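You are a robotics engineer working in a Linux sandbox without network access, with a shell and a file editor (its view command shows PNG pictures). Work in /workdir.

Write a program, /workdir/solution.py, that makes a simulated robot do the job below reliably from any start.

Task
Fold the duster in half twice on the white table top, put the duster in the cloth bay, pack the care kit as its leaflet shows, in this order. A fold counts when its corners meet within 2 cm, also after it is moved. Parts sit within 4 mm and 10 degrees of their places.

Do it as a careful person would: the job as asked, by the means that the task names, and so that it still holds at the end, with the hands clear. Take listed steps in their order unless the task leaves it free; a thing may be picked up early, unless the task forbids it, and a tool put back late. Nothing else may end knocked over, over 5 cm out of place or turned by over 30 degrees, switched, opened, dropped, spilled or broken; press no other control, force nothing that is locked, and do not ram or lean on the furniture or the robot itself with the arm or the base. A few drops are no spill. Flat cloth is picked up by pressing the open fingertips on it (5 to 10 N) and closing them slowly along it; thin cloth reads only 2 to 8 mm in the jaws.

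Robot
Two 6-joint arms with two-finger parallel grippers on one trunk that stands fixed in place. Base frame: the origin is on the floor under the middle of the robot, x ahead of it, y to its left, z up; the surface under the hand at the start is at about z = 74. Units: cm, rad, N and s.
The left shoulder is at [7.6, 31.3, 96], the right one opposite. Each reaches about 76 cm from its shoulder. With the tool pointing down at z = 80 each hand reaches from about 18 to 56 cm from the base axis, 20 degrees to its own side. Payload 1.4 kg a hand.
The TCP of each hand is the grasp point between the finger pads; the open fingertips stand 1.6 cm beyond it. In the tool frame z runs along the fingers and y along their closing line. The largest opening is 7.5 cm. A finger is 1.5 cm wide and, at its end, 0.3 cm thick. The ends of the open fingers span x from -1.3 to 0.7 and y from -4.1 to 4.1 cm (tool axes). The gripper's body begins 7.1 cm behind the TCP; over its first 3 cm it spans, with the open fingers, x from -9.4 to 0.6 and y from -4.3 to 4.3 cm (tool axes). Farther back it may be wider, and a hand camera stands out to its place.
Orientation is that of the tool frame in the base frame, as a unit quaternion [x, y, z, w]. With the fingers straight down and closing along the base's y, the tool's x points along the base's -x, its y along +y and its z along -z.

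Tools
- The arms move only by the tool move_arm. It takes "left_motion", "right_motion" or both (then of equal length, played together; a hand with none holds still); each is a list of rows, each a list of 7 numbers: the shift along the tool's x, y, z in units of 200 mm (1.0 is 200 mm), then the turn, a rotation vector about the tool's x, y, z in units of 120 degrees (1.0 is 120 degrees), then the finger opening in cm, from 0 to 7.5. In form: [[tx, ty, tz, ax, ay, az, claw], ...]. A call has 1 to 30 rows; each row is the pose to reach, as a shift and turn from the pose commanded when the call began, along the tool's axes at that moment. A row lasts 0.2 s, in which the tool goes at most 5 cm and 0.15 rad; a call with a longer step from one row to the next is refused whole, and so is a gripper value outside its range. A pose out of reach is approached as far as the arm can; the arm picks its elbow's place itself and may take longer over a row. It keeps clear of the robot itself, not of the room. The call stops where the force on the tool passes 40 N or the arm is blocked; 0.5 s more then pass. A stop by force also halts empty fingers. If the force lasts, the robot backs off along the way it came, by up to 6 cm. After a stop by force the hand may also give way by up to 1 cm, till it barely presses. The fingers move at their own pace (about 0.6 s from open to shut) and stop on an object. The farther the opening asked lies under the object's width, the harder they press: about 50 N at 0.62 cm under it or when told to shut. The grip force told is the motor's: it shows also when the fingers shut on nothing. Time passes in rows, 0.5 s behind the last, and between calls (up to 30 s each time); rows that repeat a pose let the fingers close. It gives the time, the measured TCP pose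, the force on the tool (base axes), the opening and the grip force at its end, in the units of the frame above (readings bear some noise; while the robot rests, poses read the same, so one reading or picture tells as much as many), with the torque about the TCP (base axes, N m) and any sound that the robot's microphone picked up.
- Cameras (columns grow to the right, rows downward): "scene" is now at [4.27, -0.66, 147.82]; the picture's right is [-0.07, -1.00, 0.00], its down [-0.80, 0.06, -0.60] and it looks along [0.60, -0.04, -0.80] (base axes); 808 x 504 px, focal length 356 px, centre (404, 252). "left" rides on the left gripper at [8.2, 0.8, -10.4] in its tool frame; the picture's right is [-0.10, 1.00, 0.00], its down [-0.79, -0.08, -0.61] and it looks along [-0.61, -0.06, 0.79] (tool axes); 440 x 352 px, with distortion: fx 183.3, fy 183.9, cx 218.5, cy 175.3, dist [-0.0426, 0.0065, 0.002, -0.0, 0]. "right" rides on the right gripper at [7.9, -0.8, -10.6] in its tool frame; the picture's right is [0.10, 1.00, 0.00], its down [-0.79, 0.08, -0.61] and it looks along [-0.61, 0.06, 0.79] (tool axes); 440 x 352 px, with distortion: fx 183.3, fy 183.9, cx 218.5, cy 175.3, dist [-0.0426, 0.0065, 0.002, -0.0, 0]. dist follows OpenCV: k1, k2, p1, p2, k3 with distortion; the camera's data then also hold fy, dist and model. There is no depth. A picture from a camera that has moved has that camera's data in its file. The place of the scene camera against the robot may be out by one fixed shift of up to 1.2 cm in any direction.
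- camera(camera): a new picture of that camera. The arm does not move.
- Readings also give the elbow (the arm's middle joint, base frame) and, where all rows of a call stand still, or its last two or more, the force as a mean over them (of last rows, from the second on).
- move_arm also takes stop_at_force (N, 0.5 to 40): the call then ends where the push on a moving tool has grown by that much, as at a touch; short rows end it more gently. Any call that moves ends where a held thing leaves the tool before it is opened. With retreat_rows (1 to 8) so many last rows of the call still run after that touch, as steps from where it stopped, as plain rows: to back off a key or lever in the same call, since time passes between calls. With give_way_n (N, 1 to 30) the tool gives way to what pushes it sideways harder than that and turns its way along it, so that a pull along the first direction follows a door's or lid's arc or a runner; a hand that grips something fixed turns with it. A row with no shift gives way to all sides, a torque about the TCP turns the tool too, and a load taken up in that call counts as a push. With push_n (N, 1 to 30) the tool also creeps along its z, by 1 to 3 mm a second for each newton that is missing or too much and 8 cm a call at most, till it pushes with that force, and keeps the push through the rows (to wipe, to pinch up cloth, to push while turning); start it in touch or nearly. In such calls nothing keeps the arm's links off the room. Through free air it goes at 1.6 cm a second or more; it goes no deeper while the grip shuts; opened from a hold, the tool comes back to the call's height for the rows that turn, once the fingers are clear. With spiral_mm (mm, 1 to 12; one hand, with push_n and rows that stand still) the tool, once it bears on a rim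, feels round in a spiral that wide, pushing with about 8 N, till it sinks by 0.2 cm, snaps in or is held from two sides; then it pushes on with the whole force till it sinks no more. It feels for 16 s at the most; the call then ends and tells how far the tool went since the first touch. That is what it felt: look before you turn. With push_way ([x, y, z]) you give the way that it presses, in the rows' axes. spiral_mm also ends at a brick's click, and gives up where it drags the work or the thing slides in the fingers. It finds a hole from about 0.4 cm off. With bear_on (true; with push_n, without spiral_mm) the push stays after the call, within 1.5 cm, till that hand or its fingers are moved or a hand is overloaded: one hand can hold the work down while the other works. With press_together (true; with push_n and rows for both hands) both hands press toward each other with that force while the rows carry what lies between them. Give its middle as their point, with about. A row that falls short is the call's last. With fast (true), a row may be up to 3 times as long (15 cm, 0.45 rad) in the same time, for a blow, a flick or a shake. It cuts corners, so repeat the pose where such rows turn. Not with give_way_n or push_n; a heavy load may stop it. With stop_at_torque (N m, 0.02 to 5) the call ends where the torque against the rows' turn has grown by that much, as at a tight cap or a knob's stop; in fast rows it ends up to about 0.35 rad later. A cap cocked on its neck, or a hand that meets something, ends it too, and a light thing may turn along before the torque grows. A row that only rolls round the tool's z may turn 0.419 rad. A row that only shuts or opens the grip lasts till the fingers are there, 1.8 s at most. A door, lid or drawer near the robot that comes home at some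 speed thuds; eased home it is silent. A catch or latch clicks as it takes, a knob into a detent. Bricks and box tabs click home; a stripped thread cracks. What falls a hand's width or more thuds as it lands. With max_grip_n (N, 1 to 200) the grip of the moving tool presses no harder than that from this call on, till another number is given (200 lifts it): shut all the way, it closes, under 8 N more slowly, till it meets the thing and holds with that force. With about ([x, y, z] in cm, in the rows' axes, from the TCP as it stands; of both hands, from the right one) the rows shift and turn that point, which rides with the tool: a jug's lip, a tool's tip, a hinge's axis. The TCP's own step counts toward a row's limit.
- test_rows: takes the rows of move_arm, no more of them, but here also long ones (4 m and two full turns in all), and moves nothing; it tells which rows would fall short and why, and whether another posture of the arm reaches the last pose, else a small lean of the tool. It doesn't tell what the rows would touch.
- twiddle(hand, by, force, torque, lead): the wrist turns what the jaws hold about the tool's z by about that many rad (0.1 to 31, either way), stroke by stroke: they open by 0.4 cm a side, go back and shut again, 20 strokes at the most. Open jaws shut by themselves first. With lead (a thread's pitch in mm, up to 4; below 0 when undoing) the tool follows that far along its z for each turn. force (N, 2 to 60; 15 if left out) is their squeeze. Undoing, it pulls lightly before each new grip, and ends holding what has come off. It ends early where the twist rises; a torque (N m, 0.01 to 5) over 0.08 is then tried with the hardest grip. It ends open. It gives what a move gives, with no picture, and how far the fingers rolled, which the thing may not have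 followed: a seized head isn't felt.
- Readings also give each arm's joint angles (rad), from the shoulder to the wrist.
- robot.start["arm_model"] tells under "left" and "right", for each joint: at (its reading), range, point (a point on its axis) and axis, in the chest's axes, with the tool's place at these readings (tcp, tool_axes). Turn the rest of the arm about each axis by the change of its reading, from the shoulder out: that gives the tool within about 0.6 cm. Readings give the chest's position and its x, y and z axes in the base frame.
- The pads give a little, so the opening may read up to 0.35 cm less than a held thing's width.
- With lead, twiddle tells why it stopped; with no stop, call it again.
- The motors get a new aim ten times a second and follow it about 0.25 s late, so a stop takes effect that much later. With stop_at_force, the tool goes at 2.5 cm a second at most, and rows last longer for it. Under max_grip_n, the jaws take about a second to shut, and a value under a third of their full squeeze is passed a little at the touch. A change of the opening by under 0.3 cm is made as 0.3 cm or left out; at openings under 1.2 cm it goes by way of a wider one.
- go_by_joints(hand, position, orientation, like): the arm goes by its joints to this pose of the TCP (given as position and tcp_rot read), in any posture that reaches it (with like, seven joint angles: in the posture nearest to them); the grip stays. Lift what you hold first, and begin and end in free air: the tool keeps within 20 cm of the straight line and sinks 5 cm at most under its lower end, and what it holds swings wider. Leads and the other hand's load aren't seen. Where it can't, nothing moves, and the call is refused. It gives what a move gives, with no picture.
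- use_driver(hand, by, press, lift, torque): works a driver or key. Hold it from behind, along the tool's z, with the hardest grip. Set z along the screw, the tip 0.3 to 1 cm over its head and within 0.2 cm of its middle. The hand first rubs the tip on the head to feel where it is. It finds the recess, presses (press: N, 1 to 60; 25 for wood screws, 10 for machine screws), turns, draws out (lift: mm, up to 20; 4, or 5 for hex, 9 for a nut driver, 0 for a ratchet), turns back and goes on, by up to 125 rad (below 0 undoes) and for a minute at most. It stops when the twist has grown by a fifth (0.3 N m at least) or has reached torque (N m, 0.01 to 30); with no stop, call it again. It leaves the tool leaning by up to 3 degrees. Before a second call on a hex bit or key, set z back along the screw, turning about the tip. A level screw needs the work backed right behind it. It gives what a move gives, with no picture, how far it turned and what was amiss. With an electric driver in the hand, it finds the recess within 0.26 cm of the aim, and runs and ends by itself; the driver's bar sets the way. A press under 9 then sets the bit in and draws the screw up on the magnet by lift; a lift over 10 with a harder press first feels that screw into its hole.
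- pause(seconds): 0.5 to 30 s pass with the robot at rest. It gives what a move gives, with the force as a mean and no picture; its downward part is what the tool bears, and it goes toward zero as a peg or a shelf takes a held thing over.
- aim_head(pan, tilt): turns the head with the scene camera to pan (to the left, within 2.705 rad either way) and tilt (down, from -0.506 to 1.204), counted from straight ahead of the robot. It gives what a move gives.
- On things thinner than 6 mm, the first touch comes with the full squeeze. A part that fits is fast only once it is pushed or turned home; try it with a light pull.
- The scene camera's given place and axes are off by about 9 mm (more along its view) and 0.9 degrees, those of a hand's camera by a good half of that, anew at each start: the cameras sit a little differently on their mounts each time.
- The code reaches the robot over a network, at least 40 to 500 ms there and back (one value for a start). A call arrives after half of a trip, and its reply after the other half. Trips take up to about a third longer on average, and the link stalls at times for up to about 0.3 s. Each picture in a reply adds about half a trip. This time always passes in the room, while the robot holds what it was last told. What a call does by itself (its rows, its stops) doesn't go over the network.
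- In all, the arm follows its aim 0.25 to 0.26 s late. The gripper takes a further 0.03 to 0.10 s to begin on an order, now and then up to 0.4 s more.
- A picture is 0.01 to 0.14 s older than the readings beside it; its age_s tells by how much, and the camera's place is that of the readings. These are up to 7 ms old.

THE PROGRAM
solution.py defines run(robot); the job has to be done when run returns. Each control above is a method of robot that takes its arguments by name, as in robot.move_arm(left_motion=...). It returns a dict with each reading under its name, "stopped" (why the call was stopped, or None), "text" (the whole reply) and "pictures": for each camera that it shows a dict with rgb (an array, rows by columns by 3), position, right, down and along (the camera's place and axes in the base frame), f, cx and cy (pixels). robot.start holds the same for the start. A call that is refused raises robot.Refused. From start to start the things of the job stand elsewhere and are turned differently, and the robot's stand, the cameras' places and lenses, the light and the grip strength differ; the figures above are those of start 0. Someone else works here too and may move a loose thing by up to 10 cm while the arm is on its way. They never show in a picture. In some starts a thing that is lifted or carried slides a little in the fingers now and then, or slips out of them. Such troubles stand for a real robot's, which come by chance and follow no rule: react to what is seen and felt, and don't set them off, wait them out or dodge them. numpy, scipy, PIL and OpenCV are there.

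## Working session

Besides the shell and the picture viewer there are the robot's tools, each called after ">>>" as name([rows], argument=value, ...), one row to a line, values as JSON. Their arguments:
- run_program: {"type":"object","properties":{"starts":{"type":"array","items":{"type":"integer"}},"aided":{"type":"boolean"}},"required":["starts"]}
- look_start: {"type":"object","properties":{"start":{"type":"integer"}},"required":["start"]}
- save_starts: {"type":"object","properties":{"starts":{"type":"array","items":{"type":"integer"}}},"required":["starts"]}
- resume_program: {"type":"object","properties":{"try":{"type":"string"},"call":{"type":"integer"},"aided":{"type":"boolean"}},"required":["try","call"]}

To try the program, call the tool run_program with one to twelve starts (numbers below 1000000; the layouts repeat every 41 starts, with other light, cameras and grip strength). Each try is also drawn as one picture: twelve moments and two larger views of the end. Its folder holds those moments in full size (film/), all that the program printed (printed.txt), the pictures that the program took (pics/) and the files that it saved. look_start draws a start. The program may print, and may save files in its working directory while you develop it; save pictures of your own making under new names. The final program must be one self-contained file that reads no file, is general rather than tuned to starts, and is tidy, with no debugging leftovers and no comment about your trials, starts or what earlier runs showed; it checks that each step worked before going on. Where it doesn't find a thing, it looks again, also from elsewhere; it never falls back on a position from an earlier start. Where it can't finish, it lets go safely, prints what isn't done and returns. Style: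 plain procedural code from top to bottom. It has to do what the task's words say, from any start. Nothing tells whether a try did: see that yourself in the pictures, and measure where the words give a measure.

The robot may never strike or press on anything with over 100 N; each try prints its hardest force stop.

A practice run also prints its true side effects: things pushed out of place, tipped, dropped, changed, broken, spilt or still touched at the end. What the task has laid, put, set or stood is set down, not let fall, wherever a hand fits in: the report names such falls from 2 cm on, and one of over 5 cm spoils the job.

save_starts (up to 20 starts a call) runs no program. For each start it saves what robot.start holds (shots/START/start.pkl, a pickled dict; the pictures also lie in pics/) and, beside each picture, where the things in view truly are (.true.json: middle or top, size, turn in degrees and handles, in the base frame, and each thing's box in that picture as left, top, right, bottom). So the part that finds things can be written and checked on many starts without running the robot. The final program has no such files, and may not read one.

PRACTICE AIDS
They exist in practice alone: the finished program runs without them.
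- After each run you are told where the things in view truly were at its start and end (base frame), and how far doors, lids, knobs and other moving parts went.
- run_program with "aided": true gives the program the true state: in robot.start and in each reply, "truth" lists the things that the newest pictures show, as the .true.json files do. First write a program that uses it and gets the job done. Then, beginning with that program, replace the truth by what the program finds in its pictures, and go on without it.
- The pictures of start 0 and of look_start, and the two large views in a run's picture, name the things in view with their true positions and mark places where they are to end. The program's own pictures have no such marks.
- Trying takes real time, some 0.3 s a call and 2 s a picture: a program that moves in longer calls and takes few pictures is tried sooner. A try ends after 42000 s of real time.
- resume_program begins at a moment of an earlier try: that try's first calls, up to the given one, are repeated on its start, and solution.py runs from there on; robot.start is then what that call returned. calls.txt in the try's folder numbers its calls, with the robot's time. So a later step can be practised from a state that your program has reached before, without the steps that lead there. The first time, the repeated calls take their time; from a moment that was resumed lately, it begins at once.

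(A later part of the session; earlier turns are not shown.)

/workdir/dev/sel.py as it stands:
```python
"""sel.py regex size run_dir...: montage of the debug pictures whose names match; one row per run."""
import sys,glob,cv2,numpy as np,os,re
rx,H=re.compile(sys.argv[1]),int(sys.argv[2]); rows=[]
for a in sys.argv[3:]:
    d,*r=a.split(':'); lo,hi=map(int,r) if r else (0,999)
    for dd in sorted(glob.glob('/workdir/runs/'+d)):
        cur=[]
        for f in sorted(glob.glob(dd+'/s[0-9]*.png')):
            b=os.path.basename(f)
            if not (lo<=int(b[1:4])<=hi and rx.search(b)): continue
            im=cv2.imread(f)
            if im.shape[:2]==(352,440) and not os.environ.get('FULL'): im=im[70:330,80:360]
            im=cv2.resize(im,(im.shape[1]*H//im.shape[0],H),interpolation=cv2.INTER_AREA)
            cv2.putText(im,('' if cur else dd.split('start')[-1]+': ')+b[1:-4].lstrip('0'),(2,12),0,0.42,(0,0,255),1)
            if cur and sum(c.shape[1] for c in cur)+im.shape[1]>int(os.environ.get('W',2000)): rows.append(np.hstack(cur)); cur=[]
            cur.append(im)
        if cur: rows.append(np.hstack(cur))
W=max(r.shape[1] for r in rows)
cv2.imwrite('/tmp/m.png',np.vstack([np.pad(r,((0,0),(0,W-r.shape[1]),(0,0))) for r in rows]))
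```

>>> resume_program(try="082_start7", call=430, aided=true)

```text
start 7: the program ran to its end; ended at 610 s after 54 calls; force stops 0; side effects: none; picture: runs/084_start7/film.png
truly, at the start (base frame, cm): duster middle [38.2, -7.2, 76.0], its own corners [[35.4, -12.6, 74.1], [43.7, -16.1, 74.1], [33.9, -11.5, 77.5], [33.6, 4.1, 74.1]], 21% lying open; white table top top [46.0, -7.0, 74.0], turned -90.0 degrees; cloth bay top [39.5, -39.5, 74.4], turned -90.0 degrees; worktop oil bottle middle [22.2, 23.3, 79.6], turned 63.0 degrees; green beeswax tin middle [23.9, 35.4, 76.3], turned 66.0 degrees; touch up pot middle [40.4, 30.3, 76.9], turned -177.0 degrees; cork block middle [49.1, 24.3, 77.7], turned 154.0 degrees; brown filler stick middle [41.5, 24.4, 77.0], turned 149.0 degrees; white filler stick middle [53.2, 8.3, 77.0], turned -5.0 degrees; black filler stick middle [36.1, 15.5, 77.0], turned 90.0 degrees; yellow filler stick middle [22.9, 12.4, 77.0], turned -117.0 degrees; care kit caddy middle [33.1, -39.5, 75.7], turned -90.0 degrees; care kit leaflet middle [66.0, -35.8, 87.3], turned -98.0 degrees
truly, at the end (base frame, cm): duster middle [37.3, -8.1, 74.8], its own corners [[30.3, -11.0, 74.9], [41.1, 2.2, 74.4], [41.8, 2.1, 74.4], [43.2, 0.5, 75.1]], 29% lying open; cloth bay top [42.8, -47.4, 74.4], turned -93.0 degrees; worktop oil bottle middle [35.8, 39.2, 79.6], turned 126.0 degrees; cork block middle [51.1, 28.6, 75.3], turned 156.0 degrees; white filler stick middle [45.7, 37.2, 77.0], turned -79.0 degrees; black filler stick middle [27.8, 45.4, 77.0], turned 126.0 degrees; care kit caddy middle [36.4, -47.1, 75.7], turned -93.0 degrees; care kit leaflet middle [66.0, -35.8, 87.3], turned -98.0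 degrees
```

>>> resume_program(try="082_start1", call=260, aided=true)

```text
start 1: the program ran to its end; ended at 623 s after 53 calls; force stops 0; side effects: none; picture: runs/085_start1/film.png
truly, at the start (base frame, cm): duster middle [46.8, -9.9, 76.3], its own corners [[42.0, -10.0, 74.1], [47.0, -18.9, 74.1], [41.4, -12.8, 78.1], [45.3, 1.7, 74.1]], 20% lying open; white table top top [56.0, -7.0, 74.0], turned -90.0 degrees; cloth bay top [49.5, -39.5, 74.4], turned -90.0 degrees; worktop oil bottle middle [41.2, 33.7, 79.6], turned 100.0 degrees; green beeswax tin middle [39.8, 13.2, 76.3], turned 169.0 degrees; touch up pot middle [34.1, 33.1, 76.9], turned 22.0 degrees; cork block middle [67.2, 37.2, 77.7], turned -61.0 degrees; brown filler stick middle [35.2, 22.5, 77.0], turned 163.0 degrees; white filler stick middle [25.9, 11.2, 77.0], turned 16.0 degrees; black filler stick middle [52.5, 30.4, 77.0], turned 38.0 degrees; yellow filler stick middle [59.9, 8.6, 77.0], turned -160.0 degrees; care kit caddy middle [43.1, -39.5, 75.7], turned -90.0 degrees
truly, at the end (base frame, cm): duster middle [39.8, -6.5, 74.7], its own corners [[36.3, 0.3, 74.3], [41.9, 2.7, 74.1], [42.3, 2.8, 74.1], [42.6, 4.0, 74.1]], 27% lying open; white table top top [56.0, -7.0, 74.0], turned -90.0 degrees; cloth bay top [49.5, -39.5, 74.4], turned -90.0 degrees; worktop oil bottle middle [41.2, 33.7, 79.6], turned 100.0 degrees; green beeswax tin middle [43.4, 44.1, 76.3], turned -144.0 degrees; cork block middle [67.2, 37.2, 77.7], turned -61.0 degrees; white filler stick middle [33.8, 42.0, 77.0], turned 113.0 degrees; yellow filler stick middle [27.4, 37.5, 77.0], turned -117.0 degrees; care kit caddy middle [43.1, -39.5, 75.7], turned -90.0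 degrees
```

```bash
cd /workdir/dev; ls -ld --time-style=full-iso ../runs/08[45]* ; for r in 084_start7 085_start1; do echo == $r; sed -e 's/{.*}//' ../runs/$r/log.txt | cut -c1-200 | grep -v "^ *[0-9.]* smoothed (" ; done; W=1900 python3 sel.py '.' 200 084_start7 085_start1
```

```text
drwxr-xr-x 4 agent agent 4096 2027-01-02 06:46:30.717952624 +0000 ../runs/084_start7
drwxr-xr-x 4 agent agent 4096 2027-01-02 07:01:53.389986346 +0000 ../runs/085_start1
== 084_start7
 509.3 top 1 loop ([[31.4, 6.7, 74.2], [57.5, -1.9, 74.7], [57.1, -1.7, 74.7], [31.2, 6.4, 74.2]], 0.5, 75.0) area 408 [27.5, 0.4, 27.1, 0.4, 27.0, 27.6]
 521.8 corner left 0.71 [30.56  7.01] [ 1.  -0.5] -0.06 (0, array([-0.3,  0.3])) 
 521.8 corner right 0.81 [25.94 -7.23] [-0.3  0.7] -0.06 (3, array([ 5.4, 13. ])) 
 526.7    bear left 0.66 5.0 [ 0.14 -0.13]
 526.7    bear right -0.65 6.6 [0.37 0.46]
 527.9    bear left 1.00 7.0 [ 0.17 -0.16]
 527.9    bear right -0.67 8.8 [0.39 0.44]
 529.1    bear left 1.00 7.7 [ 0.11 -0.2 ]
 529.1    bear right 0.61 6.9 [0.33 0.47]
 530.3    bear left -1.00 8.6 [ 0.1  -0.17]
 530.3    bear right 0.59 12.3 [0.33 0.38]
 531.5    bear left -1.00 7.5 [ 0.16 -0.13]
 531.5    bear right 0.27 6.6 [0.35 0.37]
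 532.7    bear left -0.65 7.4 [ 0.16 -0.12]
 532.7    bear right 0.89 10.0 [0.31 0.38]
 536.6    shut [(0.96, 26.6), (0.3, 8.5)]
 537.8    pinch left [32.09  4.04] down [ 0.16 -0.12 -0.  ] got [ 1.41 -0.73  0.05] gap 0.92 26.1 (3, array([-1.9,  2.9]))
 537.8    pinch right [27.71 -5.08] down [0.31 0.38 0.14] got [ 2.1  -0.19  0.15] gap 0.3 8.5 (3, array([ 2.1, 13.3]))
 539.1 GOTLEFT (0.4 -0.2 0.8) (-26.4 2.8 1.6) (-20.8 5.1 6.6) max 27.0
 539.1 BEHIND left 0.00
 539.1 GOTRIGHT (0.4 -0.2 0.8) (-26.4 2.8 1.6) (-20.8 5.1 6.6) max 27.0
 539.1 BEHIND right 0.00
 539.1 SCOOP 0.92 0.3 11.24821313794839 ([[30.1, 1.0, 75.6], [56.9, -2.0, 74.8], [56.5, -1.8, 74.7], [35.7, 3.3, 80.6]], 0.42, 81.2)
 546.7 corner left 0.78 [43.    4.48] [ 0.7 -1.1] 0.24 (1, array([-0.3, -0.6])) 
 546.7 corner right 0.76 [ 43.   -10.48] [ 2.4 -1.4] 0.12 (2, array([-1.8, 14.5])) 
 546.7 far  (-0.2 0.1 0.1) (-19.6 -8.9 0.2) (-10.1 0.9 7.3) max 21.5
 550.8 down ([[32.2, -8.4, 75.9], [43.0, 3.1, 74.5], [43.6, 3.0, 74.5], [42.3, 1.7, 76.2]], 0.26, 78.7) [15.8, 0.6, 2.5, 14.3, 16.2, 2.3] 0.92 tip [42.3   1.2  75.43]
 550.8 [-0.41 -0.62 -0.67] tip-end [-2.03  5.81] 5.725940781620266
 550.8 down ([[32.2, -8.4, 75.9], [43.0, 3.1, 74.5], [43.6, 3.0, 74.5], [42.3, 1.7, 76.2]], 0.26, 78.7) [15.8, 0.6, 2.5, 14.3, 16.2, 2.3] 0.33 tip [ 42.15 -10.78  75.19]
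 550.8 [-0.5   0.51 -0.7 ] tip-end [-3.51 -6.08] 5.725940781620266
 554.4 released ([[31.5, -8.5, 75.4], [42.7, 3.4, 74.4], [43.4, 3.2, 74.4], [44.8, 1.5, 75.0]], 0.28, 77.8) [16.4, 0.7, 2.3, 16.6, 16.7, 2.9] 1.98 tip [46.52  2.6  78.97]
 554.4 RELEASED (-0.7 0.3 0.4) (-13.1 -10.3 1.4) (1.2 -1.8 1.0) max 16.7
 563.2 MARK laid
 572.7 smoothed left p [40.81  2.66 76.09] aim [40.81  2.66 76.09] F [-1.5, -0.1, 2.8] T [-0.08, 0.09, 0.03] gap 7.49 0.1 None
 572.7    pin off [-0.07  0.98 -0.11]
 573.7 SMOOTHED [0.99 0.11] (-0.7 0.2 0.4) (-12.8 -11.2 1.1) (1.3 -1.9 1.0) max 17.1
 584.7 smoothed left p [42.68 -0.45 75.97] aim [42.68 -0.45 75.97] F [1.1, -2.1, 4.7] T [-0.19, -0.03, 0.01] gap 7.49 0.1 None
 584.7    pin off [ 0.34 -0.79 -0.22]
 585.7 SMOOTHED [-0.11  0.99] (-0.7 0.2 0.4) (-13.4 -10.6 1.2) (1.1 -1.9 1.0) max 17.1
 594.9 smoothed left p [40.42  2.25 76.25] aim [40.42  2.25 76.25] F [0.2, -1.9, 4.7] T [-0.08, 0.15, 0.03] gap 7.49 0.2 None
 594.9    pin off [-1.35  1.13  0.05]
 595.9 SMOOTHED [0.62 0.78] (-0.7 0.2 0.4) (-12.9 -11.7 0.9) (1.2 -1.7 1.1) max 17.4
 601.9 top 16 loop ([[30.3, -11.0, 74.9], [41.1, 2.2, 74.4], [41.8, 2.1, 74.4], [43.2, 0.5, 75.1]], 0.29, 77.3) area 231 [17.1, 0.7, 2.2, 17.3, 17.4, 2.8]
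 610.1 PACKET (-0.6 0.3 0.4) (-15.2 -8.5 0.9) (0.8 -2.0 1.1) max 17.4
== 085_start1
 510.5 top 1 loop ([[30.4, 7.3, 74.3], [57.9, -2.6, 74.1], [58.0, -2.2, 74.2], [30.7, 7.0, 75.6]], 0.52, 75.6) area 421 [29.2, 0.4, 28.8, 1.4, 29.2, 28.9]
 524.5 corner left 0.80 [30.31  7.39] [ 0.2 -0.4] 0.00 (0, array([0.2, 0.1])) 
 524.5 corner right 0.82 [25.47 -6.46] [-0.2  0.1] 0.00 (3, array([ 5.8, 13.2])) 
 530.9    bear left 0.90 6.5 [ 0.2  -0.01]
 530.9    bear right -0.44 5.2 [0.36 0.37]
 532.3    bear left 1.00 8.3 [ 0.17 -0.05]
 532.3    bear right 0.61 7.1 [0.34 0.37]
 533.7    bear left -1.00 8.4 [ 0.13 -0.06]
 533.7    bear right 0.85 9.7 [0.26 0.4 ]
 535.1    bear left -0.73 8.9 [ 0.13 -0.06]
 535.1    bear right 0.41 12.9 [0.3  0.29]
 536.6    bear left -0.36 9.7 [ 0.12 -0.06]
 536.6    bear right -0.76 5.1 [0.29 0.28]
 538.0    bear left -0.45 7.6 [ 0.11 -0.07]
 538.0    bear right 0.66 10.3 [0.21 0.32]
 542.1    shut [(1.12, 33.8), (0.4, 13.4)]
 543.6    pinch left [31.14  4.55] down [ 0.11 -0.07  0.1 ] got [ 1.67 -0.84  0.18] gap 1.12 33.7 (3, array([-1.4,  3.1]))
 543.6    pinch right [27.29 -4.83] down [0.21 0.32 0.09] got [ 2.03 -0.33  0.09] gap 0.4 13.7 (3, array([ 2.2, 13.3]))
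 545.1 GOTLEFT (0.0 0.3 0.2) (-22.0 6.5 7.8) (-21.2 6.3 5.5) max 24.2
 545.1 BEHIND left 0.00
 545.1 GOTRIGHT (0.0 0.3 0.2) (-22.0 6.5 7.8) (-21.2 6.3 5.5) max 24.2
 545.1 BEHIND right 0.00
 545.1 SCOOP 1.12 0.4 10.674396432432335 ([[36.0, 3.8, 79.5], [57.2, -2.5, 74.1], [57.2, -2.2, 74.2], [35.2, 4.0, 81.8]], 0.42, 81.8)
 553.9 corner left 0.80 [43.    4.33] [-0.5  0.7] 0.24 (2, array([ 0.2, -0.1])) 
 553.9 corner right 0.72 [ 43.   -10.33] [2.2 0.7] 0.18 (1, array([-2.6, 14.4])) 
 553.9 far  (0.1 0.2 0.2) (-9.2 -1.5 7.9) (-18.6 -7.7 5.4) max 21.0
 558.4 down ([[36.6, 3.8, 74.7], [42.3, 5.1, 74.1], [42.4, 5.3, 74.2], [41.0, 3.6, 76.9]], 0.25, 78.2) [5.9, 0.2, 3.5, 4.9, 6.0, 3.4] 1.15 tip [41.06  2.6  75.78]
 558.4 [-0.35 -0.66 -0.66] tip-end [-2.25  5.5 ] 5.53838507976813
 558.4 down ([[36.6, 3.8, 74.7], [42.3, 5.1, 74.1], [42.4, 5.3, 74.2], [41.0, 3.6, 76.9]], 0.25, 78.2) [5.9, 0.2, 3.5, 4.9, 6.0, 3.4] 0.42 tip [41.63 -8.13 75.11]
 558.4 [-0.5   0.52 -0.69] tip-end [-3.64 -5.15] 5.53838507976813
 562.9 released ([[36.9, 2.0, 74.3], [42.7, 4.4, 74.1], [43.0, 4.5, 74.1], [42.7, 5.3, 75.7]], 0.26, 78.2) [6.3, 0.3, 1.8, 6.8, 6.6, 1.8] 1.85 tip [45.09  4.62 78.95]
 562.9 RELEASED (0.3 0.0 0.1) (0.2 0.9 1.7) (-6.1 -1.3 0.3) max 6.8
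 572.8 MARK laid
 582.9 smoothed left p [39.32  4.11 76.08] aim [39.32  4.11 76.08] F [-1.1, -0.4, 3.4] T [-0.04, 0.13, 0.03] gap 7.47 0.2 None
 582.9    pin off [-0.51  0.97 -0.22]
 584.1 SMOOTHED [0.98 0.18] (0.3 0.0 0.2) (0.7 1.0 0.6) (-6.1 -1.2 0.3) max 7.2
 596.0 smoothed left p [41.84  1.19 76.15] aim [41.84  1.19 76.15] F [1.4, -2.0, 5.9] T [-0.24, -0.06, -0.02] gap 7.5 0.3 None
 596.0    pin off [ 0.48 -0.7  -0.15]
 597.2 SMOOTHED [-0.18  0.98] (0.3 0.0 0.1) (0.8 1.2 0.5) (-6.4 -0.9 0.3) max 7.5
 607.3 smoothed left p [39.67  3.32 76.21] aim [39.67  3.32 76.21] F [-0.6, -0.1, 3.3] T [-0.15, 0.07, 0.07] gap 7.45 0.8 None
 607.3    pin off [-1.04  0.66 -0.09]
 608.5 SMOOTHED [0.57 0.82] (0.4 0.0 0.1) (0.9 1.2 0.1) (-5.9 -1.3 0.3) max 7.3
 615.0 top 16 loop ([[36.3, 0.3, 74.3], [41.9, 2.7, 74.1], [42.3, 2.8, 74.1], [42.6, 4.0, 74.1]], 0.27, 78.1) area 207 [6.1, 0.4, 1.2, 7.3, 6.5, 1.5]
 622.4 PACKET (0.4 -0.1 0.1) (1.3 0.7 0.1) (-6.0 1.0 0.3) max 7.3
```

View /tmp/m.png

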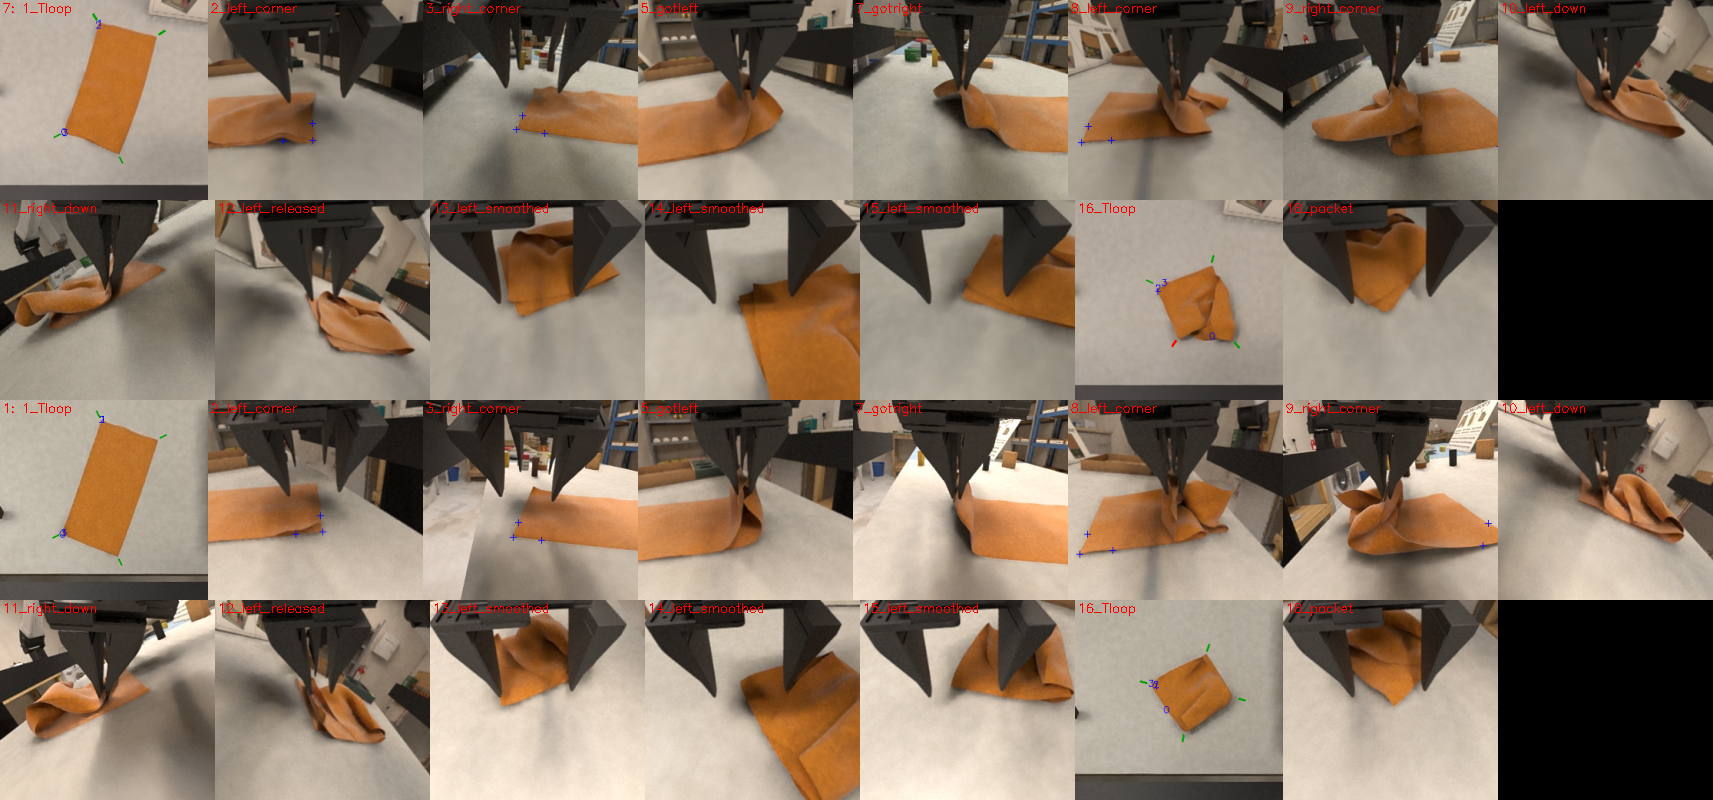

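```bash
cd /workdir; ls; ls dev; wc -l dev/*.py; cat dev/mk.sh; ls runs | tail -20
```

```text
dev
mont.py
off
pics
runs
shots
sim
solution.py
start0
summ.py
summ2.py
t1.py
a_core.py
a_core_v7.py
b_cal.py
c_see.py
cl0.py
cl1.py
cl2.py
core0.py
core1.py
crop.py
d_parts.py
dbg0.py
dbg1.py
dbg2.py
dbg3.py
dz.py
e1.py
e10.py
e11.py
e2.py
e3.py
e4.py
e5.py
e6.py
e7.py
e8.py
e9.py
e_cloth.py
e_cloth_old.py
e_cloth_v2.py
e_cloth_v3.py
e_cloth_v4.py
e_cloth_v5.py
e_cloth_v6.py
e_cloth_v7.py
e_cloth_v8.py
e_cloth_v9.py
ed.py
f1.py
f2.py
g0.py
g1.py
g2.py
g3.py
g4.py
g5.py
h0.py
h1.py
h2.py
h3.py
h4.py
i0.py
j0.py
j1.py
j2.py
j3.py
j4.py
j5.py
j6.py
j7.py
j8.py
j9.py
k1.py
k10.py
k11.py
k12.py
k2.py
k3.py
k4.py
k5.py
k6.py
k7.py
k8.py
k9.py
l0.py
l1.py
last.sh
lg.sh
m0.py
m1.py
m16.py
m2.py
m3.py
mk.sh
mm.py
mock.py
multi.py
p1.py
p10.py
p11.py
p12.py
p2.py
p3.py
p4.py
p5.py
p6.py
p7.py
p8.py
p9.py
q0.py
q1.py
q2.py
s2.py
s3.py
sel.py
show.py
st.py
sum.sh
t10.py
t2.py
t3.py
t4.py
t5.py
t6.py
t7.py
t8.py
t9.py
t_ik.py
tops.py
vis0.py
zoom.py
   399 dev/a_core.py
   394 dev/a_core_v7.py
   155 dev/b_cal.py
   304 dev/c_see.py
    37 dev/cl0.py
   193 dev/cl1.py
   151 dev/cl2.py
   152 dev/core0.py
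   268 dev/core1.py
    11 dev/crop.py
   668 dev/d_parts.py
    32 dev/dbg0.py
    39 dev/dbg1.py
    44 dev/dbg2.py
    83 dev/dbg3.py
     7 dev/dz.py
    37 dev/e1.py
    18 dev/e10.py
    18 dev/e11.py
    14 dev/e2.py
     8 dev/e3.py
     7 dev/e4.py
    27 dev/e5.py
    21 dev/e6.py
    31 dev/e7.py
    18 dev/e8.py
    29 dev/e9.py
   843 dev/e_cloth.py
   317 dev/e_cloth_old.py
   512 dev/e_cloth_v2.py
   431 dev/e_cloth_v3.py
   607 dev/e_cloth_v4.py
   726 dev/e_cloth_v5.py
   753 dev/e_cloth_v6.py
   749 dev/e_cloth_v7.py
   784 dev/e_cloth_v8.py
   830 dev/e_cloth_v9.py
     8 dev/ed.py
    48 dev/f1.py
    57 dev/f2.py
     9 dev/g0.py
    31 dev/g1.py
    23 dev/g2.py
    19 dev/g3.py
     7 dev/g4.py
    45 dev/g5.py
   133 dev/h0.py
    12 dev/h1.py
     8 dev/h2.py
     6 dev/h3.py
     5 dev/h4.py
    65 dev/i0.py
    20 dev/j0.py
     5 dev/j1.py
    42 dev/j2.py
    17 dev/j3.py
     9 dev/j4.py
    16 dev/j5.py
    38 dev/j6.py
    33 dev/j7.py
     4 dev/j8.py
    48 dev/j9.py
    29 dev/k1.py
    16 dev/k10.py
    26 dev/k11.py
    23 dev/k12.py
    75 dev/k2.py
    17 dev/k3.py
    15 dev/k4.py
    30 dev/k5.py
    36 dev/k6.py
    43 dev/k7.py
    30 dev/k8.py
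    49 dev/k9.py
    13 dev/l0.py
    33 dev/l1.py
    43 dev/m0.py
     8 dev/m1.py
    11 dev/m16.py
    19 dev/m2.py
    15 dev/m3.py
    16 dev/mm.py
    44 dev/mock.py
    15 dev/multi.py
    20 dev/p1.py
    18 dev/p10.py
    19 dev/p11.py
    18 dev/p12.py
    44 dev/p2.py
    19 dev/p3.py
     9 dev/p4.py
    12 dev/p5.py
    20 dev/p6.py
    28 dev/p7.py
    12 dev/p8.py
    14 dev/p9.py
    26 dev/q0.py
    14 dev/q1.py
    18 dev/q2.py
    18 dev/s2.py
    20 dev/s3.py
    19 dev/sel.py
    19 dev/show.py
    17 dev/st.py
    11 dev/t10.py
    19 dev/t2.py
    70 dev/t3.py
    39 dev/t4.py
    20 dev/t5.py
    42 dev/t6.py
    23 dev/t7.py
    20 dev/t8.py
    13 dev/t9.py
     5 dev/t_ik.py
    21 dev/tops.py
    37 dev/vis0.py
     9 dev/zoom.py
 11744 total
#!/bin/bash
cd /workdir/dev; cat a_core.py b_cal.py c_see.py d_parts.py e_cloth.py dbg2.py dbg3.py "$@" > ../solution.py; python3 -m pyflakes ../solution.py 2>/dev/null | grep -v redefinition | head; python3 -c "import ast;ast.parse(open('../solution.py').read())"
080_start26
080_start3
080_start5
080_start8
081_start19
082_start1
082_start12
082_start13
082_start14
082_start15
082_start16
082_start17
082_start2
082_start4
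082_start6
082_start7
082_start9
083_start19
084_start7
085_start1
```

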